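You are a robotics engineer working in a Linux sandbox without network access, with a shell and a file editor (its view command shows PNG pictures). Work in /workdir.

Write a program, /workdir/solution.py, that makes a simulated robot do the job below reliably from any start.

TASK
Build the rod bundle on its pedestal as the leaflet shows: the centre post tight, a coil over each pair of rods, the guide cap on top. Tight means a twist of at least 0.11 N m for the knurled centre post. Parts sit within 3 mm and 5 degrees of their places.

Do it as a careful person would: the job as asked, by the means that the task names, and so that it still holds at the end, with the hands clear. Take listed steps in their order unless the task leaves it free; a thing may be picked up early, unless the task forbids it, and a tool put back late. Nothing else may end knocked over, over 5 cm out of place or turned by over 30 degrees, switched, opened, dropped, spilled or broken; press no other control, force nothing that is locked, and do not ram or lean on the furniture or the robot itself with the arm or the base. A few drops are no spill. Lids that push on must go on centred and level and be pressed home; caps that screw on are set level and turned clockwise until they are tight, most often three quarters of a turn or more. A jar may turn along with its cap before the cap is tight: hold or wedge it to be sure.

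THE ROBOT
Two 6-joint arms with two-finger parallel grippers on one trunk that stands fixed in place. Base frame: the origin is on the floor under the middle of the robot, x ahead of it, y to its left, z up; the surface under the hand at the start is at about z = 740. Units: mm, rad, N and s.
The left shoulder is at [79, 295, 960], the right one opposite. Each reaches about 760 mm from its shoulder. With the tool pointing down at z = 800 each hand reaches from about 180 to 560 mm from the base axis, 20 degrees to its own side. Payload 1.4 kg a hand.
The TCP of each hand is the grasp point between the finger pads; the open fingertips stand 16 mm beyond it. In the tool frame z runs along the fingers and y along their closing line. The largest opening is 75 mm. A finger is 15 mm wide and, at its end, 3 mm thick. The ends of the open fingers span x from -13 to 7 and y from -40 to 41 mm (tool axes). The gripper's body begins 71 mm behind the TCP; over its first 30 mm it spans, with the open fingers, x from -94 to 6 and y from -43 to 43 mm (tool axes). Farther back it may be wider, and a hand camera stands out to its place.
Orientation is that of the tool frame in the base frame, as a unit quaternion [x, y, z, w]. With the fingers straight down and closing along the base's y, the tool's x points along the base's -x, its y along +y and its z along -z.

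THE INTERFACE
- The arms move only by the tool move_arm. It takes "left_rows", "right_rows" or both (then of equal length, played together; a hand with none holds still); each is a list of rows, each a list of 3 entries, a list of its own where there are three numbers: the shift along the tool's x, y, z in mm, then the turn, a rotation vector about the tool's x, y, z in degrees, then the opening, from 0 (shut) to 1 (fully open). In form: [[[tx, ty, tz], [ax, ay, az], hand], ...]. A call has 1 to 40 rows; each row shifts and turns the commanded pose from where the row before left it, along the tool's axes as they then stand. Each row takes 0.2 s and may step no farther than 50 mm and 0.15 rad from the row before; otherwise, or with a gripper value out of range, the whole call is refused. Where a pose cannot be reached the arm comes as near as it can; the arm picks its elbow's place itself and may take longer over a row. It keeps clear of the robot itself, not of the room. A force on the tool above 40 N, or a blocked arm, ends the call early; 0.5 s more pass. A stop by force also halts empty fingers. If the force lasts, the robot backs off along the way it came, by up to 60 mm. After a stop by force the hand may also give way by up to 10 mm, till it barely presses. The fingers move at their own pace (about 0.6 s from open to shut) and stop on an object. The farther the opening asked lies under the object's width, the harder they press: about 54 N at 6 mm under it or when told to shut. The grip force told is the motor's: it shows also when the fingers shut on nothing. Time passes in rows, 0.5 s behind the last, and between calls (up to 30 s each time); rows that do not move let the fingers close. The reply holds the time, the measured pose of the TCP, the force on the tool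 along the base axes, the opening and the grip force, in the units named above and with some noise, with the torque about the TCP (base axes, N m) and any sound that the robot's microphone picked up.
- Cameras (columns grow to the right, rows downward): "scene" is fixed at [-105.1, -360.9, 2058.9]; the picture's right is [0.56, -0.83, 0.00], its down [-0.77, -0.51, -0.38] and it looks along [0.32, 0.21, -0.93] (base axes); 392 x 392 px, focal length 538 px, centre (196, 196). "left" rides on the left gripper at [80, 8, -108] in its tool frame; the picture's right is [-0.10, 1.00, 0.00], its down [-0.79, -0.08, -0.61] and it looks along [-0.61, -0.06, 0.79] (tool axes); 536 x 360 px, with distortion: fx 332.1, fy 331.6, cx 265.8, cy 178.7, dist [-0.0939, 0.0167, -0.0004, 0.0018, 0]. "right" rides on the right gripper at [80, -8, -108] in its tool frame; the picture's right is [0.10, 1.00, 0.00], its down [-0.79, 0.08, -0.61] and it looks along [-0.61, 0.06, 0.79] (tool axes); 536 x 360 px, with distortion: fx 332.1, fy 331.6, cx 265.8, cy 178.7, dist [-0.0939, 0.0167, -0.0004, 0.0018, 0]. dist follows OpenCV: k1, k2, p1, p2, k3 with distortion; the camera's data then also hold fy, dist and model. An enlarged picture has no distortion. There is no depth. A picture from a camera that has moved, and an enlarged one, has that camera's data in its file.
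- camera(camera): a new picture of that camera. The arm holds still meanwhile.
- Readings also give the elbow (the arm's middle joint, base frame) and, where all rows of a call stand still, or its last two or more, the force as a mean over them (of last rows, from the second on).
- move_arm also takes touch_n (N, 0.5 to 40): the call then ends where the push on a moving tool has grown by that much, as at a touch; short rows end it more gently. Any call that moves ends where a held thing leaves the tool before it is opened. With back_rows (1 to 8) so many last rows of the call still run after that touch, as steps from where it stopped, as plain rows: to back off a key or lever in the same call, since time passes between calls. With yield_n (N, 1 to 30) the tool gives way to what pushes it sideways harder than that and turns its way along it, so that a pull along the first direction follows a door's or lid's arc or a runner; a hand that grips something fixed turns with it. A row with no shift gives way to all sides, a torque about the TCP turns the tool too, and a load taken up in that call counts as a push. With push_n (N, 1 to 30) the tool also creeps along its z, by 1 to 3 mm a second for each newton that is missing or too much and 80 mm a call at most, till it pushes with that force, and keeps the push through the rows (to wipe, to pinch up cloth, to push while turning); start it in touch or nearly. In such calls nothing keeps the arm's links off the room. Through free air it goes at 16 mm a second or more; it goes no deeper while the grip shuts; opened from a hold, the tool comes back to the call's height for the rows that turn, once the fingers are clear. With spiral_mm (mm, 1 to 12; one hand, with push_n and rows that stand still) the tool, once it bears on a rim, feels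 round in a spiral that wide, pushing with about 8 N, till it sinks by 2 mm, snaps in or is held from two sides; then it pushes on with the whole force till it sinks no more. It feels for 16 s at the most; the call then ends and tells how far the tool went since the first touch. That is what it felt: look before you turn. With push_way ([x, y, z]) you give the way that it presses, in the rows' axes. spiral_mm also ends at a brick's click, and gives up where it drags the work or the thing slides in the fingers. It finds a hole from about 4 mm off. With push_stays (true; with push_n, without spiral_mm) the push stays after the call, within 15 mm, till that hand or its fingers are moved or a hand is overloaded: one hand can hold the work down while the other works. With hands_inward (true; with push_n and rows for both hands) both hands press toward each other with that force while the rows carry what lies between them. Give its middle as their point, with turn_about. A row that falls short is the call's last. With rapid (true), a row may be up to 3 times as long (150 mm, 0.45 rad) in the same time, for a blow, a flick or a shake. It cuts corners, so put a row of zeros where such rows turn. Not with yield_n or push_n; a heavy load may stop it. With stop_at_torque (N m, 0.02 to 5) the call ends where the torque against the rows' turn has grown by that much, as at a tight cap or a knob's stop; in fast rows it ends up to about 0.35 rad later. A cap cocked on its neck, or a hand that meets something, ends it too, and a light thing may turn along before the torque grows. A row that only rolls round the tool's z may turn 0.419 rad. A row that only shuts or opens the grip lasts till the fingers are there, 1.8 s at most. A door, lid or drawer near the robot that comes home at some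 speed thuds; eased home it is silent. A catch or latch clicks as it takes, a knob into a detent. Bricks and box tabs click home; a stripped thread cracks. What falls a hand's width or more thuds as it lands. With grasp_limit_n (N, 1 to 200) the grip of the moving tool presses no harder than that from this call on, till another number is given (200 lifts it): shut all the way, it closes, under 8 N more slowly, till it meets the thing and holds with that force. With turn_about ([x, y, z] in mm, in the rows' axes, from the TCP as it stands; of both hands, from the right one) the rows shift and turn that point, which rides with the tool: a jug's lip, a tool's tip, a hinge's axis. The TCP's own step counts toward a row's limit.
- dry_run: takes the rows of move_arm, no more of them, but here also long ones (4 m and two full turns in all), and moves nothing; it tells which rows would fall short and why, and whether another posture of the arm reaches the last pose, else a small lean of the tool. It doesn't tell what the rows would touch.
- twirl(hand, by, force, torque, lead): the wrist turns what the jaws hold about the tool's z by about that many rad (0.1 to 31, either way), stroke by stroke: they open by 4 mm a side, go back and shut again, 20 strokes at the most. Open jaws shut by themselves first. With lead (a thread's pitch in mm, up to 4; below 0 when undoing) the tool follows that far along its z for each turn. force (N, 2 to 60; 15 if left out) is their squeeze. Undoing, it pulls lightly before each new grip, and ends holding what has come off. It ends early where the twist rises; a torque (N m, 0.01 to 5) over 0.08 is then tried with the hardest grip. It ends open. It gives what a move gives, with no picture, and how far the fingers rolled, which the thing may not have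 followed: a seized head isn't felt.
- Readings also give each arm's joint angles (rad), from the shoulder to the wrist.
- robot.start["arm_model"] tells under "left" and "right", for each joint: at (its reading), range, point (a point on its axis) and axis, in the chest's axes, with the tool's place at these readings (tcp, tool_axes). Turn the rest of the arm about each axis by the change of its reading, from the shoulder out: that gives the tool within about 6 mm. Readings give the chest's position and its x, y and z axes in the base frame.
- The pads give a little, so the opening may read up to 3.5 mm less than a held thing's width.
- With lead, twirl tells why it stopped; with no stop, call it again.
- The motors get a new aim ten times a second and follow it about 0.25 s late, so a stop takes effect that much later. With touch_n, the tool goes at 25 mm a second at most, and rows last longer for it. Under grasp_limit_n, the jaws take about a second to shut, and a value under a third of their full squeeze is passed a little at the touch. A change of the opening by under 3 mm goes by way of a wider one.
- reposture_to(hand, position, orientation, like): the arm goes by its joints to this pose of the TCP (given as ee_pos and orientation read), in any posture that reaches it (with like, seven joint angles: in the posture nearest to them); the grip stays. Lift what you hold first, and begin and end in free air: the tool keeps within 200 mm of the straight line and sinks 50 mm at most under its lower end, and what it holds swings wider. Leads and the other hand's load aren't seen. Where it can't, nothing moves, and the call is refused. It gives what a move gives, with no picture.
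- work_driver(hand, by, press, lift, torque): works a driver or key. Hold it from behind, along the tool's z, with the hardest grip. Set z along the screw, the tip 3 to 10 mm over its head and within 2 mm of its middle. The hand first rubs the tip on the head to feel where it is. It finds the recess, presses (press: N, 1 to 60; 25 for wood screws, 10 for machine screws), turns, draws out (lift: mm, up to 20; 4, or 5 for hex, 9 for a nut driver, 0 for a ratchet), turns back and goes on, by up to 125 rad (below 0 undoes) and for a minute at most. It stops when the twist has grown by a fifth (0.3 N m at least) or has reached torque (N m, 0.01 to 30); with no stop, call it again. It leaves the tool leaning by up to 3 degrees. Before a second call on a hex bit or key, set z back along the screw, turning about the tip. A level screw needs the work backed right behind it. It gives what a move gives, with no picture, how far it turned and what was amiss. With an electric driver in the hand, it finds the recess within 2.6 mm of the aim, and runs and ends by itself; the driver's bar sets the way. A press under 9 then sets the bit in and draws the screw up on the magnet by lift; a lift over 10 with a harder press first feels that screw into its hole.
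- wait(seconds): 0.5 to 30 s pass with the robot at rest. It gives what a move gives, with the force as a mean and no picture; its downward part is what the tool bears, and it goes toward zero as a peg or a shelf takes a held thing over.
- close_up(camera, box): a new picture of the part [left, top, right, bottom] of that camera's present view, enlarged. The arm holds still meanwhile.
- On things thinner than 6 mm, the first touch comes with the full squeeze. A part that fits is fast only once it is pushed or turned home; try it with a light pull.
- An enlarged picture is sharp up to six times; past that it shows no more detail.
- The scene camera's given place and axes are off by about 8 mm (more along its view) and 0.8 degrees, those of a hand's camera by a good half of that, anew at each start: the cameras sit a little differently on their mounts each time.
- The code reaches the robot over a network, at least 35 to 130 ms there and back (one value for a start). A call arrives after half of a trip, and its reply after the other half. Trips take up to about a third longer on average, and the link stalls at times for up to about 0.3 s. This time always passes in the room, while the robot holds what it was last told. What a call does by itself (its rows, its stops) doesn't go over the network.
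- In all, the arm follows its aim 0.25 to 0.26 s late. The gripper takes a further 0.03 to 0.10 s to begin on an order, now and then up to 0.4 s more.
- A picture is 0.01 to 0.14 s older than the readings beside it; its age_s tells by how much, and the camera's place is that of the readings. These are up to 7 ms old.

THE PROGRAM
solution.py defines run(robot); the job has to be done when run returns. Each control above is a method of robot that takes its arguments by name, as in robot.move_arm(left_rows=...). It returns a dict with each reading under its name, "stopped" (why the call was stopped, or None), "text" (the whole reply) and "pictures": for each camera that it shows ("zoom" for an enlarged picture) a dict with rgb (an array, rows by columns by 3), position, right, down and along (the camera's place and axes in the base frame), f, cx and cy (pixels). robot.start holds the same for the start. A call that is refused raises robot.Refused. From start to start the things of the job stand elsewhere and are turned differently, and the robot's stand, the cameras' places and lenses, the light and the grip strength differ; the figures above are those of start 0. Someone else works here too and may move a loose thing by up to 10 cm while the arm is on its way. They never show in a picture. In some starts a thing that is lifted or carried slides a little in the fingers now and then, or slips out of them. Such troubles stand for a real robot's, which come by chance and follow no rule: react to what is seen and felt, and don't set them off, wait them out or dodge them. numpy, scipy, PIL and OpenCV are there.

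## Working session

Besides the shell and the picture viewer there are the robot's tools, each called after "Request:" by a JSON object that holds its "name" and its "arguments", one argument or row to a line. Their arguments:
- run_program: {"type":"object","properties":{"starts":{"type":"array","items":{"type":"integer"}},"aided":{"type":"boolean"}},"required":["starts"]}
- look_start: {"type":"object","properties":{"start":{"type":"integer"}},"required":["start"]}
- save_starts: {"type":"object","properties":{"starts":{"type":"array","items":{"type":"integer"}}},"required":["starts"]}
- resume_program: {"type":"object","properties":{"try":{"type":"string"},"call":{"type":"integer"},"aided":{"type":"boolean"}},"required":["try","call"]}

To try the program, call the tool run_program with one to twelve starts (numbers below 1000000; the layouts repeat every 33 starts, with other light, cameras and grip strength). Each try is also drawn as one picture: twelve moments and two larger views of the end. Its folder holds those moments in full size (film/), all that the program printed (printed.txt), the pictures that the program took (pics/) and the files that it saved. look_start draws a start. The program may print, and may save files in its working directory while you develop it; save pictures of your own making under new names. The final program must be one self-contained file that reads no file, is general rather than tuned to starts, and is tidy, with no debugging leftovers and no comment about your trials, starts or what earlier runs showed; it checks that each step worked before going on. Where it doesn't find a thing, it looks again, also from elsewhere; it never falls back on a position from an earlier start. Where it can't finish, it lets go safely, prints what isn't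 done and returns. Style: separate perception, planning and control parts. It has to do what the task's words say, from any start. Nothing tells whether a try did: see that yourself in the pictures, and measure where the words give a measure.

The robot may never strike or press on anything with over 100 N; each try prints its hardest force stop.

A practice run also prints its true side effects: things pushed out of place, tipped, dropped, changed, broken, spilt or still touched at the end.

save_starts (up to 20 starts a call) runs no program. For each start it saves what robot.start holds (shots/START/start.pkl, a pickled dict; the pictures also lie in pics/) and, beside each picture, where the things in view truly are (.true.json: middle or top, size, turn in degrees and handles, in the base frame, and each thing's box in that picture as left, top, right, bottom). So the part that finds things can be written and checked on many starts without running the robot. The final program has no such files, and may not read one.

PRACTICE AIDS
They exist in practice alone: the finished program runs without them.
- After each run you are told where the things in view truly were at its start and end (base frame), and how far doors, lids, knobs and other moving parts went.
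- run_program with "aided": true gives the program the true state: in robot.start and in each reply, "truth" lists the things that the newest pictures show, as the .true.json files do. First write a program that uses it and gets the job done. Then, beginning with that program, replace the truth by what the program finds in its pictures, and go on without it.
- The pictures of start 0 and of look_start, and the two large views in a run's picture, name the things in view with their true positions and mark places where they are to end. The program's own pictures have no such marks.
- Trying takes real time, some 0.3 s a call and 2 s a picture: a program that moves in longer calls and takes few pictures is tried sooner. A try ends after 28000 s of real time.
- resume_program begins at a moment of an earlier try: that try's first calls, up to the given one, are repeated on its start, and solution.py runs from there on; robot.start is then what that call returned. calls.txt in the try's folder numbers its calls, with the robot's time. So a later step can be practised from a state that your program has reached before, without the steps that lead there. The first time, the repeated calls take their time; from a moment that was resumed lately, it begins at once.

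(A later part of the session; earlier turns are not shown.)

Request:
{"name": "run_program", "arguments": {
  "starts": [101,127,128,131,104,105,106,109],
  "aided": true
}}

```text
start 101: the program did not end by itself; ended at 775 s after 463 calls; force stops 0; side effects: none; picture: runs/042_start101/film.png
truly, at the start (base frame, mm): rod collar middle [235.0, -226.0, 772.0], turned -23.0 degrees; blue-tipped rod middle [404.0, 201.0, 810.0], turned -93.0 degrees; blue-tipped rod middle [403.0, 163.0, 810.0], turned -93.0 degrees; blue-tipped rod middle [401.0, 125.0, 810.0], turned -93.0 degrees; blue-tipped rod middle [399.0, 87.0, 810.0], turned -93.0 degrees; blue-tipped rod middle [448.0, 199.0, 810.0], turned -93.0 degrees; blue-tipped rod middle [447.0, 161.0, 810.0], turned -93.0 degrees; blue-tipped rod middle [445.0, 123.0, 810.0], turned -93.0 degrees; blue-tipped rod middle [443.0, 85.0, 810.0], turned -93.0 degrees; tied copper coil middle [443.0, 302.0, 757.0], turned 53.0 degrees; tied copper coil middle [404.0, 417.0, 757.0], turned 174.0 degrees; tied copper coil middle [253.0, 179.0, 757.0], turned -24.0 degrees; tied copper coil middle [502.0, 203.0, 761.0], turned -101.0 degrees; guide cap middle [505.0, -480.0, 757.0], turned -126.0 degrees; knurled centre post middle [448.0, -196.0, 780.0], turned 152.0 degrees; rod board middle [396.0, 144.0, 753.0], turned -93.0 degrees
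truly, at the end (base frame, mm): rod collar middle [380.0, -60.0, 805.0], turned -91.0 degrees; blue-tipped rod middle [371.0, -31.0, 846.0], turned -79.0 degrees; blue-tipped rod middle [352.0, -69.0, 846.0], turned -61.0 degrees; blue-tipped rod middle [370.0, -88.0, 846.0], turned -17.0 degrees; blue-tipped rod middle [390.0, -88.0, 846.0], turned -154.0 degrees; blue-tipped rod middle [352.0, -50.0, 846.0], turned 170.0 degrees; blue-tipped rod middle [390.0, -31.0, 846.0], turned -50.0 degrees; blue-tipped rod middle [408.0, -50.0, 846.0], turned -96.0 degrees; blue-tipped rod middle [408.0, -70.0, 846.0], turned -58.0 degrees; tied copper coil middle [380.0, -89.0, 823.0], turned 90.0 degrees; tied copper coil middle [380.0, -33.0, 823.0], turned 90.0 degrees; tied copper coil middle [408.0, -60.0, 823.0], turned 2.0 degrees; tied copper coil middle [353.0, -61.0, 823.0], turned 179.0 degrees; guide cap middle [381.0, -59.0, 907.0], turned -90.0 degrees; knurled centre post middle [380.0, -60.0, 858.0], turned 122.0 degrees; collar board middle [393.0, -291.0, 749.0], turned -89.0 degrees
/102 [ 0.1  0.7 -0.1  0.4 -0.   0. ]
[457 758s] confirm: coil [411.1 -66.4 822.9] tilt 0.2 sc 1.00/23 [-0.6 -0.1 -0.1 -0.2 -0.1  1.2] 3.15 True 1.00
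[457 758s] confirm: coil [383.3 -95.1 822.2] tilt 0.1 sc 0.98/43 [ 0.7  0.2 -0.8  0.1 -0.   1.5] 0.68 True 0.98
[457 758s] confirm: coil [383.5 -39.2 823. ] tilt 0.1 sc 0.00/0 [-1.5  0.  -0.   0.   0.1  1.4] 1.75 True 1.00
[457 758s] confirm: coil [356.4 -67.1 822.4] tilt 0.1 sc 0.97/34 [-1.5  1.2 -0.6  0.  -0.1 -0.8] 0.52 True 0.72
[457 758s] confirm: cap [383.5 -65.1 906.7] tilt 0.3 sc 0.89/67 [ 0.3  1.  -0.3  0.1 -0.2  0.1] 0.23 True 0.59
[458 763s] arrived: 12 13 [ 2.5  0.3 -2. ]
[459 767s] arrived: 16 16 [-3.9  2.5  0.6]
[460 767s] see: pedestal [384.  -66.1 756.1] tilt 0.3 sc 1.00/103 [ 0.7 -0.1  0.1  0.1 -0.3 -0. ]
[460 767s] see: collar [382.7 -66.8 804.7] tilt 0.4 sc 0.95/100 [-0.6 -0.7 -0.4 -0.5  0.4 -0. ]
[460 767s] confirm: coil [411.3 -65.9 822.6] tilt 0.2 sc 1.00/30 [-0.3  0.4 -0.4 -0.2  0.   1.4] 1.07 True 0.95
[460 767s] confirm: coil [383.3 -95.1 822.2] tilt 0.1 sc 0.00/0 [ 0.7  0.2 -0.8  0.1 -0.   1.5] 0.71 True 0.75
[460 767s] confirm: coil [383.7 -39.1 822.7] tilt 0.1 sc 1.00/41 [-1.3 -0.2 -0.3 -0.   0.1  0.5] 0.71 True 0.97
[460 767s] confirm: coil [356.3 -67.  822.4] tilt 0.1 sc 1.00/24 [-1.4  1.1 -0.6 -0.   0.1 -0.7] 0.52 True 0.79
[460 767s] confirm: cap [383.5 -65.  906.7] tilt 0.2 sc 0.97/98 [ 0.3  1.1 -0.3 -0.  -0.1 -0. ] 0.23 True 0.44
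[461 771s] arrived: 3 3 [ 3.8  2.  -5.7]
[462 771s] see: pedestal [384.3 -65.9 755.6] tilt 0.4 sc 0.98/105 [ 0.9  0.2 -0.4 -0.  -0.4 -0. ]
[462 771s] see: collar [382.9 -66.6 805.2] tilt 0.2 sc 0.99/104 [-0.4 -0.6  0.1 -0.4  0.4  0. ]
[462 771s] confirm: coil [411.3 -65.8 822.5] tilt 0.3 sc 1.00/47 [-0.3  0.5 -0.5 -0.3  0.1  1.8] 0.61 True 0.93
[462 771s] confirm: coil [383.3 -95.1 822.2] tilt 0.1 sc 0.00/0 [ 0.7  0.2 -0.8  0.1 -0.   1.5] 0.71 True 1.00
[462 771s] confirm: coil [383.6 -39.  822.6] tilt 0.2 sc 1.00/28 [-1.3 -0.1 -0.4 -0.2  0.1  0.4] 0.64 True 0.96
[462 771s] confirm: coil [356.3 -67.  822.5] tilt 0.1 sc 0.47/7 [-1.4  1.1 -0.5 -0.   0.1 -0.7] 0.56 True 0.87
[462 771s] confirm: cap [383.6 -65.  906.8] tilt 0.1 sc 0.84/36 [ 0.3  1.1 -0.2  0.1 -0.1 -0. ] 0.31 True 0.51
[462 771s] final: coil [-0.3  0.5 -0. ] 1.75
[462 771s] final: coil [ 0.7  0.2 -0. ] 1.49
[462 771s] final: coil [-1.3 -0.1 -0. ] 0.36
[462 771s] final: coil [-1.4  1.1 -0. ] -0.66
[462 771s] final: cap [ 0.3  1.1 -0. ] -0.02
[463 775s] arrived: 16 16 [-2.8 -1.1  3. ]
BUILT

start 127: the program ran to its end; ended at 963 s after 543 calls; force stops 0; side effects: none; picture: runs/042_start127/film.png
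truly, at the start (base frame, mm): rod collar middle [257.0, -354.0, 772.0], turned 69.0 degrees; blue-tipped rod middle [386.0, 212.0, 810.0], turned -90.0 degrees; blue-tipped rod middle [386.0, 174.0, 810.0], turned -90.0 degrees; blue-tipped rod middle [386.0, 136.0, 810.0], turned -90.0 degrees; blue-tipped rod middle [386.0, 98.0, 810.0], turned -90.0 degrees; blue-tipped rod middle [430.0, 212.0, 810.0], turned -90.0 degrees; blue-tipped rod middle [430.0, 174.0, 810.0], turned -90.0 degrees; blue-tipped rod middle [430.0, 136.0, 810.0], turned -90.0 degrees; blue-tipped rod middle [430.0, 98.0, 810.0], turned -90.0 degrees; tied copper coil middle [493.0, 208.0, 750.0], turned 11.0 degrees; tied copper coil middle [229.0, 172.0, 757.0], turned 78.0 degrees; tied copper coil middle [252.0, -50.0, 757.0], turned 140.0 degrees; tied copper coil middle [596.0, 238.0, 757.0], turned -7.0 degrees; guide cap middle [241.0, -142.0, 757.0], turned -173.0 degrees; knurled centre post middle [395.0, -382.0, 780.0], turned -31.0 degrees; setting pedestal middle [380.0, -60.0, 761.0], turned -90.0 degrees
truly, at the end (base frame, mm): rod collar middle [380.0, -60.0, 805.0], turned 179.0 degrees; blue-tipped rod middle [370.0, -31.0, 846.0], turned -80.0 degrees; blue-tipped rod middle [352.0, -69.0, 846.0], turned -57.0 degrees; blue-tipped rod middle [370.0, -88.0, 846.0], turned -170.0 degrees; blue-tipped rod middle [389.0, -88.0, 846.0], turned -150.0 degrees; blue-tipped rod middle [352.0, -50.0, 846.0], turned 177.0 degrees; blue-tipped rod middle [390.0, -32.0, 846.0], turned -47.0 degrees; blue-tipped rod middle [408.0, -50.0, 846.0], turned -92.0 degrees; blue-tipped rod middle [408.0, -70.0, 846.0], turned -47.0 degrees; tied copper coil middle [352.0, -58.0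, 823.0], turned 0.0 degrees; tied copper coil middle [380.0, -88.0, 823.0], turned 90.0 degrees; tied copper coil middle [406.0, -61.0, 823.0], turned 179.0 degrees; tied copper coil middle [381.0, -30.0, 823.0], turned -89.0 degrees; guide cap middle [380.0, -59.0, 907.0], turned 179.0 degrees; knurled centre post middle [380.0, -60.0, 858.0], turned 12.0 degrees; collar board middle [396.0, -292.0, 749.0], turned -89.0 degrees
516 921s] see: collar [383.8 -62.1 804.9] tilt 0.8 sc 0.95/99 [-0.4  0.6 -0.5  0.1  0.2  0. ]
[516 921s] confirm: coil [411.  -63.8 822.8] tilt 0.2 sc 1.00/44 [-1.7 -0.6 -0.2  0.1  0.1 -4.1] 0.72 True 0.90
[516 921s] push: right 4.15 [-1.  0.  0.] 1.56 [-0.2  0.8 -0.6] [-0.7 -0.6 -0.5]
[517 926s] arrived: 9 16 [0.3 1.2 0.8]
[519 927s] see: pedestal [384.2 -64.5 754.3] tilt 0.3 sc 1.00/35 [ 0.  -1.7 -1.7  0.   0.3  0.2]
[519 927s] see: collar [384.  -63.8 803.4] tilt 0.6 sc 0.83/35 [-0.1 -1.1 -2.   0.   0.1  0. ]
[519 927s] see: coil [410.5 -65.1 820.8] tilt 0.3 sc 0.79/27 [-0.4 -1.4 -2.   0.2 -0.1 -0.5]
[524 933s] pushed: [1.1 0.9 1.4] [ 8.9  0.5 -2.5]
[527 940s] arrived: 9 13 [0.2 1.3 2.2]
[528 940s] see: pedestal [384.7 -63.7 755. ] tilt 0.1 sc 0.97/101 [ 0.4 -0.9 -1.  -0.  -0.1 -0. ]
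[528 940s] see: collar [383.9 -62.3 805.5] tilt 0.6 sc 0.95/102 [-0.3  0.4  0.1 -0.1  0.2  0. ]
[528 940s] confirm: coil [411.  -64.9 822.9] tilt 0.1 sc 1.00/39 [-1.7 -1.7 -0.1  0.   0.  -0.6] 1.03 True 0.99
[529 944s] arrived: 7 7 [ 0.2  0.6 -1.7]
[530 944s] see: pedestal [384.4 -63.4 756.3] tilt 0.3 sc 0.94/98 [ 0.1 -0.4  0.3 -0.3 -0.   0.1]
[530 944s] see: collar [384.  -62.5 805. ] tilt 0.8 sc 0.93/96 [-0.1  0.2 -0.4  0.2  0.1 -0. ]
[530 944s] confirm: coil [410.2 -64.  822.5] tilt 0.2 sc 1.00/43 [-2.4 -0.9 -0.5  0.2 -0.1 -0.8] 0.69 True 0.93
[530 944s] final: coil [-2.4 -0.9 -0. ] -0.79
[530 944s] final: coil [ 0.1  0.5 -0. ] 0.61
[530 944s] final: coil [ 1.3 -1.4 -0. ] 1.65
[530 944s] final: coil [-0.6 -1.4 -0. ] 1.24
[530 944s] push: right 1.58 [ 0.8  0.6 -0. ] 2.00 [ 0.5  0.3 -0.8] [-0.4 -0.8 -0.5]
[531 947s] arrived: 10 10 [2.7 2.5 2.6]
[533 948s] see: pedestal [383.9 -63.6 755.2] tilt 0.1 sc 1.00/18 [-0.4 -0.7 -0.8 -0.1 -0.  -0. ]
[533 948s] see: collar [384.1 -63.5 804.4] tilt 0.5 sc 0.90/19 [-0.  -0.8 -0.9 -0.  -0.1 -0. ]
[533 948s] see: cap [382.4 -63.7 905.8] tilt 0.2 sc 0.95/156 [-0.3  0.3 -1.1 -0.2 -0.2  0.2]
[538 954s] pushed: [-0.5 -2.6 -1.9] [-1.6 -1.7 -0.7]
[541 959s] arrived: 4 4 [-1.3  0.3  1.5]
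[542 959s] see: pedestal [383.8 -63.4 755.7] tilt 0.3 sc 0.99/76 [-0.4 -0.6 -0.3 -0.1  0.3 -0. ]
[542 959s] see: collar [385.  -62.4 804.7] tilt 0.5 sc 0.99/110 [ 0.8  0.3 -0.6 -0.1 -0.5 -0. ]
[542 959s] confirm: cap [383.9 -62.9 907.1] tilt 0.4 sc 0.93/192 [-0.4 -0.   0.1  0.4 -0.1 -1. ] 0.26 True 0.52
[542 959s] final: cap [-0.4 -0.   0. ] -1.04
[543 962s] arrived: 12 12 [-0.1  1.1 -0.8]
BUILT
real 1504 sim 962.5 calls 543 {'move_arm': 1174, 'close_up': 141}

start 128: the program ran to its end; ended at 866 s after 454 calls; force stops 0; side effects: none; picture: runs/042_start128/film.png
truly, at the start (base frame, mm): rod collar middle [266.0, -331.0, 776.0], turned -169.0 degrees; blue-tipped rod middle [386.0, 262.0, 810.0], turned -90.0 degrees; blue-tipped rod middle [386.0, 224.0, 810.0], turned -90.0 degrees; blue-tipped rod middle [386.0, 186.0, 810.0], turned -90.0 degrees; blue-tipped rod middle [386.0, 148.0, 810.0], turned -90.0 degrees; blue-tipped rod middle [430.0, 262.0, 810.0], turned -90.0 degrees; blue-tipped rod middle [430.0, 224.0, 810.0], turned -90.0 degrees; blue-tipped rod middle [430.0, 186.0, 810.0], turned -90.0 degrees; blue-tipped rod middle [430.0, 148.0, 810.0], turned -90.0 degrees; tied copper coil middle [623.0, 342.0, 757.0], turned -95.0 degrees; tied copper coil middle [479.0, 337.0, 757.0], turned 169.0 degrees; tied copper coil middle [481.0, 201.0, 762.0], turned 56.0 degrees; tied copper coil middle [213.0, 80.0, 757.0], turned -163.0 degrees; guide cap middle [412.0, -384.0, 762.0], turned 111.0 degrees; knurled centre post middle [229.0, -114.0, 772.0], turned -81.0 degrees; setting pedestal middle [380.0, -10.0, 761.0], turned -90.0 degrees
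truly, at the end (base frame, mm): rod collar middle [380.0, -10.0, 805.0], turned 0.0 degrees; blue-tipped rod middle [351.0, -1.0, 846.0], turned 179.0 degrees; blue-tipped rod middle [389.0, 18.0, 846.0], turned -56.0 degrees; blue-tipped rod middle [408.0, -1.0, 846.0], turned -106.0 degrees; blue-tipped rod middle [408.0, -20.0, 846.0], turned -78.0 degrees; blue-tipped rod middle [370.0, 18.0, 846.0], turned -91.0 degrees; blue-tipped rod middle [351.0, -20.0, 846.0], turned -45.0 degrees; blue-tipped rod middle [370.0, -39.0, 846.0], turned -2.0 degrees; blue-tipped rod middle [389.0, -39.0, 846.0], turned -32.0 degrees; tied copper coil middle [379.0, -39.0, 823.0], turned -90.0 degrees; tied copper coil middle [410.0, -12.0, 823.0], turned -178.0 degrees; tied copper coil middle [381.0, 20.0, 823.0], turned -89.0 degrees; tied copper coil middle [351.0, -10.0, 823.0], turned 180.0 degrees; guide cap middle [378.0, -11.0, 907.0], turned -179.0 degrees; knurled centre post middle [380.0, -10.0, 858.0], turned -127.0 degrees; rod board middle [380.0, 205.0, 753.0], turned -90.0 degrees
0.8 -0.2 -1.5 -0.2 -0.2 -0. ]
[449 846s] confirm: coil [410.7 -11.1 823. ] tilt 0.0 sc 0.00/0 [0. 0. 0. 0. 0. 0.] 5.00 True 0.00
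[449 846s] confirm: coil [381.1 -40.2 822.9] tilt 0.1 sc 1.00/27 [ 0.8 -1.2 -0.1 -0.  -0.1 -1. ] 1.08 True 0.85
[449 846s] confirm: coil [383.1  18.8 823.1] tilt 0.4 sc 0.92/34 [ 1.5 -0.7  0.1  0.1 -0.4  2.3] 1.52 True 0.92
[449 846s] confirm: coil [353.3 -10.4 823.2] tilt 0.1 sc 0.96/50 [ 0.7 -0.6  0.2  0.  -0.  -0.2] 0.60 True 0.96
[449 846s] confirm: cap [380.9 -12.4 907. ] tilt 0.4 sc 0.87/77 [-1.4 -1.3 -0.   0.3 -0.3  0.5] 0.32 True 0.74
[450 853s] arrived: 16 21 [-0.1  1.1 -0.4]
[451 853s] see: pedestal [383.1 -11.4 755.9] tilt 0.2 sc 0.91/74 [ 0.7 -0.3 -0.1 -0.2  0.1 -0.1]
[451 853s] see: collar [382.1 -10.4 804.8] tilt 0.5 sc 0.90/87 [ 0.   0.4 -1.1  0.2 -0.1 -0. ]
[451 853s] confirm: coil [411.8 -12.5 822.9] tilt 0.4 sc 0.96/45 [ 1.1 -1.4 -0.1 -0.1 -0.4  1.7] 0.67 True 0.86
[451 853s] confirm: coil [380.8 -40.  823.3] tilt 0.2 sc 1.00/59 [ 0.6 -1.5  0.3 -0.2  0.1 -0.2] 0.51 True 0.84
[451 853s] confirm: coil [383.1  18.8 823.1] tilt 0.4 sc 0.00/0 [ 1.5 -0.7  0.1  0.1 -0.4  2.3] 1.54 True 1.00
[451 853s] confirm: coil [353.4 -10.4 823.2] tilt 0.3 sc 0.96/22 [ 0.6 -0.6  0.2  0.  -0.3 -0.2] 0.60 True 0.48
[451 853s] confirm: cap [380.6 -12.3 907.3] tilt 0.4 sc 0.96/189 [-1.7 -1.2  0.3  0.4  0.   0.7] 0.17 True 0.21
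[452 860s] arrived: 21 21 [1.4 3.  4.7]
[453 860s] see: pedestal [382.  -10.  755.5] tilt 0.4 sc 1.00/92 [-0.3  1.  -0.5  0.3  0.3  0. ]
[453 860s] see: collar [382.9 -11.3 804.9] tilt 0.4 sc 0.95/96 [ 0.7 -0.5 -1.  -0.2 -0.2 -0. ]
[453 860s] confirm: coil [411.8 -12.5 822.9] tilt 0.4 sc 0.00/0 [ 1.1 -1.4 -0.1 -0.1 -0.4  1.7] 0.70 True 1.00
[453 860s] confirm: coil [380.8 -40.1 823.3] tilt 0.2 sc 1.00/22 [ 0.7 -1.5  0.3 -0.1  0.2 -0.1] 0.52 True 0.91
[453 860s] confirm: coil [383.1  18.9 823. ] tilt 0.5 sc 0.98/59 [ 1.6 -0.7  0.  -0.  -0.5  2.2] 0.60 True 0.95
[453 860s] confirm: coil [353.4 -10.3 823.2] tilt 0.5 sc 0.98/42 [ 0.5 -0.7  0.2  0.2 -0.4 -0.2] 0.48 True 0.88
[453 860s] confirm: cap [381.  -12.3 907.1] tilt 0.5 sc 0.92/73 [-1.3 -1.2  0.1  0.3 -0.4  0.6] 0.30 True 0.48
[453 860s] final: coil [ 1.1 -1.4 -0. ] 1.65
[453 860s] final: coil [ 0.7 -1.5  0. ] -0.15
[453 860s] final: coil [ 1.6 -0.7  0. ] 2.23
[453 860s] final: coil [ 0.5 -0.7  0. ] -0.23
[453 860s] final: cap [-1.3 -1.2  0. ] 0.60
[454 866s] arrived: 23 26 [ 0.9 -1.2  2.5]
BUILT
real 1329 sim 866.3 calls 454 {'move_arm': 983, 'close_up': 130}

start 131: the program ran to its end; ended at 957 s after 504 calls; force stops 0; side effects: none; picture: runs/042_start131/film.png
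truly, at the start (base frame, mm): rod collar middle [264.0, -377.0, 772.0], turned -24.0 degrees; blue-tipped rod middle [398.0, 164.0, 810.0], turned -87.0 degrees; blue-tipped rod middle [400.0, 126.0, 810.0], turned -87.0 degrees; blue-tipped rod middle [401.0, 88.0, 810.0], turned -87.0 degrees; blue-tipped rod middle [403.0, 50.0, 810.0], turned -87.0 degrees; blue-tipped rod middle [442.0, 166.0, 810.0], turned -87.0 degrees; blue-tipped rod middle [443.0, 128.0, 810.0], turned -87.0 degrees; blue-tipped rod middle [445.0, 90.0, 810.0], turned -87.0 degrees; blue-tipped rod middle [447.0, 52.0, 810.0], turned -87.0 degrees; tied copper coil middle [239.0, 273.0, 757.0], turned 106.0 degrees; tied copper coil middle [445.0, 227.0, 761.0], turned -171.0 degrees; tied copper coil middle [213.0, -103.0, 757.0], turned 123.0 degrees; tied copper coil middle [212.0, 129.0, 757.0], turned 28.0 degrees; guide cap middle [521.0, -412.0, 757.0], turned 80.0 degrees; knurled centre post middle [378.0, -481.0, 772.0], turned -36.0 degrees; setting pedestal middle [380.0, -110.0, 761.0], turned -90.0 degrees
truly, at the end (base frame, mm): rod collar middle [380.0, -110.0, 805.0], turned -1.0 degrees; blue-tipped rod middle [409.0, -100.0, 846.0], turned -102.0 degrees; blue-tipped rod middle [390.0, -81.0, 846.0], turned -128.0 degrees; blue-tipped rod middle [408.0, -120.0, 846.0], turned -117.0 degrees; blue-tipped rod middle [389.0, -138.0, 846.0], turned -162.0 degrees; blue-tipped rod middle [371.0, -81.0, 846.0], turned -75.0 degrees; blue-tipped rod middle [352.0, -100.0, 846.0], turned -102.0 degrees; blue-tipped rod middle [352.0, -119.0, 846.0], turned -57.0 degrees; blue-tipped rod middle [370.0, -138.0, 846.0], turned -102.0 degrees; tied copper coil middle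 [381.0, -83.0, 823.0], turned 88.0 degrees; tied copper coil middle [407.0, -108.0, 823.0], turned 180.0 degrees; tied copper coil middle [380.0, -137.0, 823.0], turned 91.0 degrees; tied copper coil middle [351.0, -108.0, 823.0], turned -180.0 degrees; guide cap middle [380.0, -110.0, 907.0], turned 90.0 degrees; knurled centre post middle [380.0, -110.0, 858.0], turned 40.0 degrees; collar board middle [390.0, -321.0, 749.0], turned -97.0 degrees
.3 -0.5 -0.1 -0.   0.2  0.2]
[480 916s] see: collar [ 378.3 -106.   805.3] tilt 0.6 sc 0.85/35 [-0.3  0.3 -0.2  0.  -0.  -0. ]
[480 916s] see: coil [ 405.7 -108.4  822.8] tilt 0.2 sc 0.77/27 [-0.9 -0.3 -0.1 -0.  -0.1 -0.3]
[485 922s] pushed: [-1.   0.3  0.2] [-1.7  0.1 -1.2]
[488 929s] arrived: 8 10 [ 0.6  2.  -2.7]
[489 929s] see: pedestal [ 379.1 -106.1  755.9] tilt 0.2 sc 1.00/101 [ 0.4  0.1 -0.1 -0.1 -0.2  0. ]
[489 929s] see: collar [ 378.5 -106.1  805.5] tilt 0.4 sc 0.94/100 [-0.1  0.2 -0.1 -0.2  0.2  0. ]
[489 929s] confirm: coil [ 405.  -107.2  823. ] tilt 0.1 sc 0.98/46 [-2.  -1.4 -0.  -0.   0.  -0.4] 1.01 True 0.97
[490 932s] arrived: 5 5 [ 2.5 -1.3  1.4]
[491 932s] see: pedestal [ 379.1 -106.2  756. ] tilt 0.2 sc 0.95/96 [ 0.4  0.1  0.  -0.2 -0.1 -0.1]
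[491 932s] see: collar [ 378.2 -105.8  805.3] tilt 0.6 sc 0.94/99 [-0.3  0.5 -0.3  0.   0.   0. ]
[491 932s] confirm: coil [ 404.9 -107.1  822.9] tilt 0.1 sc 0.95/41 [-2.1 -1.2 -0.1  0.1  0.  -0.7] 0.72 True 0.70
[491 932s] push: right 3.56 [-0.  1. -0.] 1.21 [-0.2  0.6 -0.8] [-0.4 -0.8 -0.5]
[492 937s] arrived: 8 15 [ 2.8 -1.1  2.2]
[494 938s] see: pedestal [ 380.5 -106.1  755.3] tilt 0.1 sc 0.98/61 [ 1.9  0.1 -0.7 -0.1  0.1  0. ]
[494 938s] see: collar [ 378.2 -105.8  805.3] tilt 0.5 sc 0.94/93 [-0.4  0.6 -0.3 -0.  -0.  -0. ]
[494 938s] see: coil [ 404.4 -107.5  823.1] tilt 0.2 sc 0.69/20 [-0.5 -0.4  0.2  0.2  0.  -0. ]
[497 943s] pushed: [0.5 0.1 1.2] [ 4.3  0.  -0.5]
[500 949s] arrived: 6 9 [0.2 1.1 4.3]
[501 949s] see: pedestal [ 379.  -105.9  755.7] tilt 0.2 sc 0.99/91 [ 0.3  0.4 -0.3 -0.1 -0.1 -0. ]
[501 949s] see: collar [ 378.5 -106.   805.5] tilt 0.4 sc 0.94/100 [-0.   0.3 -0.1 -0.1  0.2  0. ]
[501 949s] confirm: coil [ 405.9 -105.7  823.3] tilt 0.2 sc 0.98/52 [-1.2  0.1  0.3  0.2 -0.1 -0.3] 0.77 True 0.94
[502 953s] arrived: 6 6 [ 1.4 -0.3 -2.3]
[503 953s] see: pedestal [ 379.1 -105.9  755.9] tilt 0.1 sc 0.91/71 [ 0.4  0.3 -0.1 -0.1 -0.1 -0.1]
[503 953s] see: collar [ 378.2 -105.7  805. ] tilt 0.6 sc 0.90/103 [-0.3  0.7 -0.6  0.1  0.1  0. ]
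[503 953s] confirm: coil [ 405.3 -104.8  822.9] tilt 0.5 sc 0.93/42 [-1.7  1.  -0.1  0.4 -0.3 -0.8] 0.64 True 0.74
[503 953s] final: coil [-1.7  1.  -0. ] -0.82
[503 953s] final: coil [-1.2 -0.3 -0. ] 1.78
[503 953s] final: coil [-2. -1.  0.] -2.52
[503 953s] final: coil [ 1.1 -1.3 -0. ] 0.46
[503 953s] final: cap [-0.6 -0.1  0. ] -0.18
[504 957s] arrived: 15 15 [ 4.4  0.5 -0.8]
BUILT
real 1473 sim 956.6 calls 504 {'move_arm': 1116, 'close_up': 133}

start 104: the program ran to its end; ended at 878 s after 498 calls; force stops 0; side effects: none; picture: runs/042_start104/film.png
truly, at the start (base frame, mm): rod collar middle [382.0, -282.0, 780.0], turned -118.0 degrees; blue-tipped rod middle [467.0, 169.0, 810.0], turned -79.0 degrees; blue-tipped rod middle [474.0, 131.0, 810.0], turned -79.0 degrees; blue-tipped rod middle [482.0, 94.0, 810.0], turned -79.0 degrees; blue-tipped rod middle [489.0, 57.0, 810.0], turned -79.0 degrees; blue-tipped rod middle [510.0, 177.0, 810.0], turned -79.0 degrees; blue-tipped rod middle [517.0, 140.0, 810.0], turned -79.0 degrees; blue-tipped rod middle [525.0, 103.0, 810.0], turned -79.0 degrees; blue-tipped rod middle [532.0, 66.0, 810.0], turned -79.0 degrees; tied copper coil middle [406.0, 272.0, 757.0], turned 107.0 degrees; tied copper coil middle [344.0, -158.0, 757.0], turned 74.0 degrees; tied copper coil middle [599.0, 407.0, 757.0], turned 61.0 degrees; tied copper coil middle [299.0, -1.0, 757.0], turned -163.0 degrees; guide cap middle [576.0, -474.0, 757.0], turned -93.0 degrees; knurled centre post middle [529.0, -269.0, 780.0], turned -103.0 degrees; rod board middle [472.0, 112.0, 753.0], turned -79.0 degrees
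truly, at the end (base frame, mm): rod collar middle [480.0, -110.0, 805.0], turned -90.0 degrees; blue-tipped rod middle [508.0, -100.0, 846.0], turned -99.0 degrees; blue-tipped rod middle [470.0, -138.0, 846.0], turned -100.0 degrees; blue-tipped rod middle [489.0, -138.0, 846.0], turned -63.0 degrees; blue-tipped rod middle [508.0, -119.0, 846.0], turned -33.0 degrees; blue-tipped rod middle [490.0, -81.0, 846.0], turned -49.0 degrees; blue-tipped rod middle [451.0, -119.0, 846.0], turned -51.0 degrees; blue-tipped rod middle [470.0, -81.0, 846.0], turned -12.0 degrees; blue-tipped rod middle [452.0, -100.0, 846.0], turned -123.0 degrees; tied copper coil middle [453.0, -110.0, 823.0], turned -3.0 degrees; tied copper coil middle [506.0, -109.0, 823.0], turned 0.0 degrees; tied copper coil middle [480.0, -83.0, 823.0], turned -89.0 degrees; tied copper coil middle [478.0, -137.0, 823.0], turned 88.0 degrees; guide cap middle [480.0, -110.0, 907.0], turned -90.0 degrees; knurled centre post middle [480.0, -110.0, 858.0], turned -103.0 degrees; collar board middle [451.0, -308.0, 749.0], turned -90.0 degrees
32 [-1.4  0.2 -0.  -0.  -0.  -0.4] 0.90 True 0.96
[492 861s] confirm: coil [ 476.9 -136.2  822.5] tilt 0.3 sc 1.00/43 [-0.9 -1.3 -0.5  0.2  0.2 -1.7] 0.48 True 0.87
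[492 861s] confirm: coil [478.  -80.3 823. ] tilt 0.0 sc 0.00/0 [0. 0. 0. 0. 0. 0.] 5.00 True 0.88
[492 861s] confirm: coil [ 451.6 -108.7  822.5] tilt 0.2 sc 1.00/22 [-1.9 -0.1 -0.5 -0.2  0.1 -3. ] 0.72 True 0.86
[492 861s] confirm: cap [ 477.8 -109.5  906.8] tilt 0.5 sc 0.94/166 [-0.3 -0.7 -0.2  0.4 -0.2  0.1] 0.22 True 0.53
[493 867s] arrived: 15 15 [ 0.6 -0.2  3.4]
[494 870s] arrived: 13 13 [-0.5 -0.7  3.6]
[495 870s] see: pedestal [ 478.5 -108.   756. ] tilt 0.2 sc 1.00/79 [ 0.4  0.6 -0.   0.2  0.1  0. ]
[495 870s] see: collar [ 478.2 -109.3  804.4] tilt 0.4 sc 0.99/103 [-0.  -0.7 -0.8 -0.8 -0.  -0. ]
[495 870s] confirm: coil [ 505.  -108.2  822.9] tilt 0.2 sc 1.00/30 [-1.5  0.4 -0.1  0.1 -0.2 -0.5] 0.75 True 0.90
[495 870s] confirm: coil [ 476.9 -136.2  822.5] tilt 0.3 sc 0.00/0 [-0.9 -1.3 -0.5  0.2  0.2 -1.7] 0.52 True 0.00
[495 870s] confirm: coil [478.3 -81.1 823.1] tilt 0.2 sc 0.98/52 [-0.8 -0.3  0.1 -0.2 -0.1  1.3] 0.64 True 0.97
[495 870s] confirm: coil [ 451.7 -108.5  822.4] tilt 0.4 sc 0.98/42 [-1.9 -0.2 -0.6 -0.3  0.3 -2.7] 0.55 True 0.90
[495 870s] confirm: cap [ 477.8 -109.2  906.8] tilt 0.4 sc 0.94/218 [-0.2 -0.5 -0.2  0.3 -0.3  0.1] 0.16 True 0.68
[496 874s] arrived: 8 8 [2.1 0.4 2.2]
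[497 874s] see: pedestal [ 478.7 -108.7  755.2] tilt 0.1 sc 0.96/108 [ 0.6 -0.1 -0.8  0.1 -0.  -0.1]
[497 874s] see: collar [ 477.6 -109.6  804.8] tilt 0.1 sc 0.99/105 [-0.6 -1.  -0.4 -0.7  0.3  0. ]
[497 874s] confirm: coil [ 505.  -108.2  822.9] tilt 0.2 sc 1.00/31 [-1.5  0.4 -0.1 -0.1 -0.2 -0.6] 0.56 True 0.80
[497 874s] confirm: coil [ 476.9 -136.2  822.5] tilt 0.3 sc 0.00/0 [-0.9 -1.3 -0.5  0.2  0.2 -1.7] 0.52 True 1.00
[497 874s] confirm: coil [478.5 -81.3 822.8] tilt 0.3 sc 1.00/30 [-1.  -0.5 -0.2 -0.1 -0.2  1.3] 0.53 True 0.97
[497 874s] confirm: coil [ 451.7 -108.6  822.4] tilt 0.4 sc 1.00/21 [-2.  -0.2 -0.6 -0.3  0.3 -2.8] 0.55 True 0.90
[497 874s] confirm: cap [ 477.8 -109.1  907.1] tilt 0.5 sc 0.91/53 [-0.2 -0.4  0.1  0.3 -0.3  0.1] 0.26 True 0.71
[497 874s] final: coil [-1.5  0.4 -0. ] -0.59
[497 874s] final: coil [-0.9 -1.3 -0. ] -1.72
[497 874s] final: coil [-1.  -0.5 -0. ] 1.31
[497 874s] final: coil [-2.  -0.2 -0. ] -2.77
[497 874s] final: cap [-0.2 -0.4  0. ] 0.13
[498 878s] arrived: 16 16 [-0.2 -0.9  2. ]
BUILT
real 1366 sim 877.9 calls 498 {'move_arm': 1101, 'close_up': 127}

start 105: the program ran to its end; ended at 836 s after 476 calls; force stops 0; side effects: none; picture: runs/042_start105/film.png
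truly, at the start (base frame, mm): rod collar middle [321.0, -264.0, 772.0], turned 101.0 degrees; blue-tipped rod middle [486.0, 162.0, 810.0], turned -90.0 degrees; blue-tipped rod middle [486.0, 124.0, 810.0], turned -90.0 degrees; blue-tipped rod middle [486.0, 86.0, 810.0], turned -90.0 degrees; blue-tipped rod middle [486.0, 48.0, 810.0], turned -90.0 degrees; blue-tipped rod middle [530.0, 162.0, 810.0], turned -90.0 degrees; blue-tipped rod middle [530.0, 124.0, 810.0], turned -90.0 degrees; blue-tipped rod middle [530.0, 86.0, 810.0], turned -90.0 degrees; blue-tipped rod middle [530.0, 48.0, 810.0], turned -90.0 degrees; tied copper coil middle [306.0, 9.0, 757.0], turned 79.0 degrees; tied copper coil middle [347.0, 168.0, 757.0], turned 136.0 degrees; tied copper coil middle [320.0, 106.0, 757.0], turned -107.0 degrees; tied copper coil middle [599.0, 174.0, 757.0], turned -168.0 degrees; guide cap middle [536.0, -365.0, 765.0], turned 21.0 degrees; knurled centre post middle [298.0, -95.0, 772.0], turned 71.0 degrees; setting pedestal middle [480.0, -110.0, 761.0], turned -90.0 degrees
truly, at the end (base frame, mm): rod collar middle [480.0, -110.0, 805.0], turned 90.0 degrees; blue-tipped rod middle [508.0, -100.0, 846.0], turned -104.0 degrees; blue-tipped rod middle [470.0, -138.0, 846.0], turned -105.0 degrees; blue-tipped rod middle [490.0, -138.0, 846.0], turned -76.0 degrees; blue-tipped rod middle [508.0, -119.0, 846.0], turned -34.0 degrees; blue-tipped rod middle [490.0, -81.0, 846.0], turned -43.0 degrees; blue-tipped rod middle [452.0, -119.0, 846.0], turned -44.0 degrees; blue-tipped rod middle [470.0, -81.0, 846.0], turned 3.0 degrees; blue-tipped rod middle [452.0, -100.0, 846.0], turned -102.0 degrees; tied copper coil middle [507.0,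 -109.0, 823.0], turned 0.0 degrees; tied copper coil middle [480.0, -137.0, 823.0], turned 90.0 degrees; tied copper coil middle [478.0, -81.0, 823.0], turned -91.0 degrees; tied copper coil middle [453.0, -108.0, 823.0], turned 179.0 degrees; guide cap middle [481.0, -109.0, 907.0], turned 90.0 degrees; knurled centre post middle [480.0, -110.0, 858.0], turned 28.0 degrees; collar board middle [480.0, -325.0, 749.0], turned -90.0 degrees
.   0.   0.6] 0.99 True 0.90
[462 806s] confirm: coil [ 481.8 -136.9  822.2] tilt 0.4 sc 0.00/0 [-1.1  0.  -0.8  0.3  0.2  0.8] 0.62 True 0.00
[462 806s] confirm: coil [479.4 -80.9 822.7] tilt 0.2 sc 1.00/44 [ 0.3  2.  -0.3 -0.2  0.  -1.2] 0.65 True 0.82
[462 806s] confirm: coil [ 453.4 -109.2  822.7] tilt 0.2 sc 1.00/22 [-0.2 -0.7 -0.3 -0.2 -0.  -3.2] 0.53 True 0.55
[462 806s] confirm: cap [ 482.3 -110.   906.9] tilt 0.4 sc 0.69/9 [ 0.7 -0.3 -0.1  0.4 -0.1 -0.1] 0.36 True 0.54
[463 810s] arrived: 3 3 [-1.5  1.  -3.5]
[464 810s] see: pedestal [ 482.4 -109.2  757.2] tilt 0.4 sc 0.98/109 [ 0.7  0.5  1.2  0.  -0.4 -0. ]
[464 810s] see: collar [ 481.1 -110.4  804.9] tilt 0.1 sc 0.93/97 [-0.4 -0.8 -0.4 -0.7  0.1  0. ]
[464 810s] confirm: coil [ 508.5 -108.3  822.9] tilt 0.3 sc 0.97/35 [-1.5  1.2 -0.1 -0.3  0.1 -0.1] 0.67 True 0.89
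[464 810s] confirm: coil [ 481.8 -136.9  822.2] tilt 0.4 sc 0.00/0 [-1.1  0.  -0.8  0.3  0.2  0.8] 0.62 True 0.00
[464 810s] confirm: coil [479.5 -81.  822.7] tilt 0.2 sc 1.00/33 [ 0.3  2.  -0.3 -0.2  0.  -1.1] 0.54 True 0.97
[464 810s] confirm: coil [ 453.5 -109.2  822.7] tilt 0.2 sc 1.00/21 [-0.3 -0.6 -0.3 -0.2 -0.  -3.3] 0.55 True 0.90
[464 810s] confirm: cap [ 482.2 -110.   906.9] tilt 0.4 sc 0.00/0 [ 0.6 -0.3 -0.1  0.4 -0.1 -0.1] 0.36 True 0.36
[464 810s] final: coil [-1.5  1.2 -0. ] -0.14
[464 810s] final: coil [-1.1  0.  -0. ] 0.77
[464 810s] final: coil [ 0.3  2.  -0. ] -1.11
[465 815s] arrived: 15 15 [-1.2  2.3  2. ]
[465 815s] push: right 2.56 [1. 0. 0.] 1.28 [ 0.7  0.1 -0.8] [-0.7  0.6 -0.5]
[466 819s] arrived: 11 15 [ 0.8 -1.2  0.1]
[468 820s] see: pedestal [ 481.5 -109.8  754.6] tilt 0.2 sc 0.94/80 [-0.  -0.1 -1.4 -0.   0.2 -0.2]
[468 820s] see: collar [ 482.3 -109.3  805.1] tilt 0.5 sc 0.93/95 [ 0.7  0.3 -0.3 -0.6 -0.4  0. ]
[468 820s] see: coil [ 453.5 -109.   822.7] tilt 0.5 sc 0.87/52 [-0.  -0.2 -0.  -0.3  0.   0.2]
[471 824s] pushed: [-0.6  0.3 -0.7] [ 0.8  0.2 -0.9]
[474 833s] arrived: 17 20 [-0.1  0.5  1.4]
[475 833s] see: pedestal [ 481.7 -110.1  755.9] tilt 0.3 sc 1.00/97 [ 0.1 -0.4 -0.1 -0.2  0.2 -0.1]
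[475 833s] see: collar [ 481.7 -108.8  804.7] tilt 0.7 sc 0.97/101 [ 0.2  0.7 -0.6 -0.1 -0.5 -0. ]
[475 833s] confirm: coil [ 454.7 -109.2  823.3] tilt 0.4 sc 1.00/57 [-1.5 -0.6  0.3 -0.2 -0.3 -1.7] 0.64 True 0.88
[475 833s] final: coil [-1.5 -0.6  0. ] -1.67
[475 833s] final: cap [ 0.6 -0.3 -0. ] -0.14
[476 836s] arrived: 8 8 [ 1.1 -2.3 -0.7]
BUILT
real 1258 sim 835.9 calls 476 {'move_arm': 998, 'close_up': 121}

start 106: the program ran to its end; ended at 785 s after 442 calls; force stops 0; side effects: none; picture: runs/042_start106/film.png
truly, at the start (base frame, mm): rod collar middle [311.0, -254.0, 780.0], turned 86.0 degrees; blue-tipped rod middle [386.0, 162.0, 810.0], turned -90.0 degrees; blue-tipped rod middle [386.0, 124.0, 810.0], turned -90.0 degrees; blue-tipped rod middle [386.0, 86.0, 810.0], turned -90.0 degrees; blue-tipped rod middle [386.0, 48.0, 810.0], turned -90.0 degrees; blue-tipped rod middle [430.0, 162.0, 810.0], turned -90.0 degrees; blue-tipped rod middle [430.0, 124.0, 810.0], turned -90.0 degrees; blue-tipped rod middle [430.0, 86.0, 810.0], turned -90.0 degrees; blue-tipped rod middle [430.0, 48.0, 810.0], turned -90.0 degrees; tied copper coil middle [479.0, 292.0, 757.0], turned -99.0 degrees; tied copper coil middle [239.0, 240.0, 757.0], turned 170.0 degrees; tied copper coil middle [261.0, -64.0, 757.0], turned 143.0 degrees; tied copper coil middle [383.0, 263.0, 757.0], turned 161.0 degrees; knurled centre post middle [316.0, -347.0, 780.0], turned 167.0 degrees; setting pedestal middle [380.0, -110.0, 761.0], turned -90.0 degrees; rod board middle [380.0, 105.0, 753.0], turned -90.0 degrees
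truly, at the end (base frame, mm): rod collar middle [380.0, -110.0, 805.0], turned 89.0 degrees; blue-tipped rod middle [370.0, -81.0, 846.0], turned -147.0 degrees; blue-tipped rod middle [408.0, -100.0, 846.0], turned 176.0 degrees; blue-tipped rod middle [408.0, -120.0, 846.0], turned -168.0 degrees; blue-tipped rod middle [389.0, -138.0, 846.0], turned -167.0 degrees; blue-tipped rod middle [352.0, -100.0, 846.0], turned 177.0 degrees; blue-tipped rod middle [390.0, -82.0, 846.0], turned -45.0 degrees; blue-tipped rod middle [351.0, -119.0, 846.0], turned -150.0 degrees; blue-tipped rod middle [370.0, -138.0, 846.0], turned 174.0 degrees; tied copper coil middle [382.0, -82.0, 823.0], turned -92.0 degrees; tied copper coil middle [408.0, -111.0, 823.0], turned 179.0 degrees; tied copper coil middle [381.0, -137.0, 823.0], turned 91.0 degrees; tied copper coil middle [353.0, -109.0, 823.0], turned 178.0 degrees; guide cap middle [379.0, -110.0, 907.0], turned -90.0 degrees; knurled centre post middle [380.0, -110.0, 858.0], turned 135.0 degrees; collar board middle [383.0, -322.0, 749.0], turned -88.0 degrees
6 -0.1 -0.1 -0.5 -0.3] 0.83 True 0.86
[436 763s] confirm: coil [ 371.7 -145.   823. ] tilt 0.0 sc 1.00/60 [-1.   0.5  0.   0.   0.   1.3] 0.42 True 1.00
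[436 763s] confirm: coil [373.4 -89.7 823.1] tilt 0.1 sc 0.00/0 [-0.3 -1.6  0.1 -0.1  0.1  1.6] 3.10 True 1.00
[436 763s] confirm: coil [ 344.5 -116.7  822.9] tilt 0.2 sc 1.00/16 [-1.4 -0.6 -0.1 -0.2 -0.1 -2.4] 0.61 True 1.00
[436 763s] confirm: cap [ 370.2 -118.2  907. ] tilt 0.4 sc 0.97/197 [-1.3 -0.5 -0.   0.3 -0.2 -0. ] 0.13 True 0.21
[437 769s] arrived: 15 15 [0.5 1.1 1.1]
[438 773s] arrived: 17 17 [-4.1 -1.2  1. ]
[439 773s] see: pedestal [ 373.6 -116.7  755.3] tilt 0.6 sc 0.98/102 [ 2.   1.  -0.7  0.  -0.6 -0.1]
[439 773s] see: collar [ 370.9 -118.5  805.1] tilt 0.1 sc 0.96/102 [-0.5 -0.8 -0.3 -0.6  0.3  0. ]
[439 773s] confirm: coil [ 399.9 -119.7  822.9] tilt 0.5 sc 1.00/54 [ 0.1 -1.7 -0.1 -0.1 -0.5 -0.4] 0.53 True 0.75
[439 773s] confirm: coil [ 371.7 -145.   823. ] tilt 0.0 sc 0.00/0 [-1.   0.5  0.   0.   0.   1.3] 0.46 True 0.00
[439 773s] confirm: coil [373.8 -90.1 822.8] tilt 0.2 sc 1.00/30 [-0.8 -2.  -0.2 -0.1  0.1 -1.5] 1.01 True 0.82
[439 773s] confirm: coil [ 344.6 -116.8  822.8] tilt 0.2 sc 0.53/10 [-1.5 -0.6 -0.2 -0.1 -0.1 -2.5] 0.61 True 0.53
[439 773s] confirm: cap [ 370.1 -118.2  907.2] tilt 0.4 sc 0.77/20 [-1.4 -0.5  0.2  0.3 -0.3 -0.1] 0.28 True 0.46
[440 781s] arrived: 20 25 [ 0.2  0.7 -0.6]
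[441 781s] see: pedestal [ 371.3 -117.7  755.5] tilt 0.3 sc 1.00/98 [-0.1 -0.1 -0.5  0.1  0.2 -0. ]
[441 781s] see: collar [ 372.1 -118.1  804.8] tilt 0.6 sc 0.98/103 [ 0.7 -0.4 -0.5 -0.7 -0.4 -0. ]
[441 781s] confirm: coil [ 399.9 -119.7  822.9] tilt 0.5 sc 0.00/0 [ 0.1 -1.7 -0.1 -0.1 -0.5 -0.4] 0.57 True 1.00
[441 781s] confirm: coil [ 371.7 -145.   823. ] tilt 0.0 sc 0.00/0 [-1.   0.5  0.   0.   0.   1.3] 0.46 True 0.50
[441 781s] confirm: coil [373.9 -89.9 822.9] tilt 0.4 sc 0.95/55 [-0.6 -2.1 -0.1 -0.3 -0.2 -1.2] 0.56 True 0.94
[441 781s] confirm: coil [ 344.5 -116.7  822.8] tilt 0.1 sc 0.97/39 [-1.4 -0.6 -0.2 -0.1 -0.1 -2.2] 0.49 True 0.94
[441 781s] confirm: cap [ 370.1 -118.   907.2] tilt 0.3 sc 0.92/92 [-1.3 -0.3  0.2  0.3 -0.2 -0.1] 0.27 True 0.39
[441 781s] final: coil [ 0.1 -1.7 -0. ] -0.38
[441 781s] final: coil [-1.   0.5  0. ] 1.33
[441 781s] final: coil [-0.6 -2.1 -0. ] -1.19
[441 781s] final: coil [-1.4 -0.6 -0. ] -2.24
[441 781s] final: cap [-1.3 -0.3  0. ] -0.07
[442 784s] arrived: 14 15 [ 0.2 -0.   0.8]
BUILT
real 1234 sim 784.5 calls 442 {'move_arm': 912, 'close_up': 118}

start 109: the program ran to its end; ended at 850 s after 471 calls; force stops 0; side effects: none; picture: runs/042_start109/film.png
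truly, at the start (base frame, mm): rod collar middle [291.0, -330.0, 776.0], turned -122.0 degrees; blue-tipped rod middle [457.0, 116.0, 810.0], turned -95.0 degrees; blue-tipped rod middle [454.0, 78.0, 810.0], turned -95.0 degrees; blue-tipped rod middle [451.0, 40.0, 810.0], turned -95.0 degrees; blue-tipped rod middle [448.0, 3.0, 810.0], turned -95.0 degrees; blue-tipped rod middle [501.0, 112.0, 810.0], turned -95.0 degrees; blue-tipped rod middle [498.0, 75.0, 810.0], turned -95.0 degrees; blue-tipped rod middle [495.0, 37.0, 810.0], turned -95.0 degrees; blue-tipped rod middle [492.0, -1.0, 810.0], turned -95.0 degrees; tied copper coil middle [447.0, 213.0, 757.0], turned 141.0 degrees; tied copper coil middle [385.0, -15.0, 765.0], turned 124.0 degrees; tied copper coil middle [311.0, -38.0, 757.0], turned -114.0 degrees; tied copper coil middle [325.0, 131.0, 757.0], turned 7.0 degrees; guide cap middle [526.0, -554.0, 757.0], turned -167.0 degrees; knurled centre post middle [259.0, -478.0, 772.0], turned -77.0 degrees; setting pedestal middle [430.0, -160.0, 761.0], turned -90.0 degrees
truly, at the end (base frame, mm): rod collar middle [430.0, -160.0, 805.0], turned 180.0 degrees; blue-tipped rod middle [458.0, -150.0, 846.0], turned -126.0 degrees; blue-tipped rod middle [402.0, -170.0, 846.0], turned -145.0 degrees; blue-tipped rod middle [458.0, -170.0, 846.0], turned -108.0 degrees; blue-tipped rod middle [440.0, -188.0, 846.0], turned -154.0 degrees; blue-tipped rod middle [402.0, -150.0, 846.0], turned -100.0 degrees; blue-tipped rod middle [420.0, -131.0, 846.0], turned -153.0 degrees; blue-tipped rod middle [440.0, -131.0, 846.0], turned 146.0 degrees; blue-tipped rod middle [420.0, -188.0, 846.0], turned -123.0 degrees; tied copper coil middle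 [403.0, -161.0, 823.0], turned -178.0 degrees; tied copper coil middle [429.0, -186.0, 823.0], turned -89.0 degrees; tied copper coil middle [457.0, -158.0, 823.0], turned -179.0 degrees; tied copper coil middle [430.0, -130.0, 823.0], turned -90.0 degrees; guide cap middle [429.0, -161.0, 907.0], turned -90.0 degrees; knurled centre post middle [430.0, -160.0, 858.0], turned -90.0 degrees; collar board middle [401.0, -370.0, 749.0], turned -86.0 degrees
822.9] tilt 0.1 sc 1.00/30 [-1.4  1.1 -0.1  0.1 -0.1  0.3] 1.39 True 0.97
[466 838s] confirm: coil [ 432.2 -182.4  823.1] tilt 0.0 sc 0.00/0 [-1.  -0.5  0.1 -0.   0.   0.5] 0.69 True 1.00
[466 838s] confirm: coil [ 432.1 -125.7  823.2] tilt 0.4 sc 0.98/53 [ 1.   0.1  0.2 -0.4 -0.2  0.6] 0.68 True 0.99
[466 838s] confirm: coil [ 405.4 -157.3  822.7] tilt 0.2 sc 0.93/38 [-1.2  2.  -0.3 -0.   0.2  1.2] 0.66 True 0.73
[466 838s] confirm: cap [ 431.8 -156.7  906.9] tilt 0.3 sc 0.93/138 [-0.7 -1.7 -0.1  0.1 -0.3  0.1] 0.23 True 0.64
[467 842s] arrived: 8 8 [ 2.4 -0.3  1.5]
[468 842s] see: pedestal [ 433.8 -154.6  755.6] tilt 0.4 sc 0.97/103 [ 1.3  0.3 -0.4  0.4 -0.1 -0. ]
[468 842s] see: collar [ 432.2 -155.5  804.9] tilt 0.1 sc 0.96/102 [-0.3 -0.3 -0.5 -0.4  0.3  0. ]
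[468 842s] confirm: coil [ 459.6 -153.8  823. ] tilt 0.3 sc 0.95/35 [-1.3  1.   0.   0.1 -0.3  1. ] 0.77 True 0.63
[468 842s] confirm: coil [ 432.2 -182.4  823.1] tilt 0.0 sc 0.00/0 [-1.  -0.5  0.1 -0.   0.   0.5] 0.69 True 0.00
[468 842s] confirm: coil [ 432.2 -125.9  822.9] tilt 0.4 sc 1.00/33 [ 0.8  0.1 -0.1 -0.2 -0.3  0.5] 0.56 True 0.93
[468 842s] confirm: coil [ 405.4 -157.3  822.8] tilt 0.2 sc 1.00/14 [-1.2  2.  -0.2 -0.1  0.2  1.2] 0.67 True 0.93
[468 842s] confirm: cap [ 431.7 -156.6  907.1] tilt 0.5 sc 0.88/76 [-0.8 -1.5  0.1  0.3 -0.4  0.1] 0.29 True 0.71
[469 846s] arrived: 5 5 [ 1.1  0.8 -3.4]
[470 846s] see: pedestal [ 432.9 -155.   756.2] tilt 0.3 sc 1.00/100 [ 0.4 -0.1  0.2  0.3  0.1 -0.2]
[470 846s] see: collar [ 432.6 -155.9  804.7] tilt 0.1 sc 0.94/100 [ 0.1 -0.7 -0.8 -0.5  0.3 -0. ]
[470 846s] confirm: coil [ 459.5 -153.9  823.1] tilt 0.3 sc 1.00/23 [-1.4  0.9  0.1  0.1 -0.3  1.2] 0.73 True 0.91
[470 846s] confirm: coil [ 432.2 -182.4  823.1] tilt 0.0 sc 0.00/0 [-1.  -0.5  0.1 -0.   0.   0.5] 0.69 True 1.00
[470 846s] confirm: coil [ 432.2 -125.9  822.9] tilt 0.4 sc 1.00/31 [ 0.8  0.1 -0.1 -0.3 -0.3  0.5] 0.49 True 0.96
[470 846s] confirm: coil [ 405.3 -157.3  822.9] tilt 0.3 sc 1.00/19 [-1.2  2.  -0.1 -0.1  0.2  1.3] 0.66 True 0.74
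[470 846s] confirm: cap [ 431.5 -156.7  907.3] tilt 0.5 sc 0.98/53 [-1.  -1.6  0.3  0.3 -0.4  0.1] 0.35 True 0.74
[470 846s] final: coil [-1.4  0.9  0. ] 1.24
[470 846s] final: coil [-1.  -0.5  0. ] 0.53
[470 846s] final: coil [ 0.8  0.1 -0. ] 0.47
[470 846s] final: coil [-1.2  2.  -0. ] 1.28
[470 846s] final: cap [-1.  -1.6  0. ] 0.13
[471 850s] arrived: 15 15 [-1.9 -0.7  4. ]
BUILT
real 1332 sim 850.2 calls 471 {'move_arm': 1073, 'close_up': 118}
```

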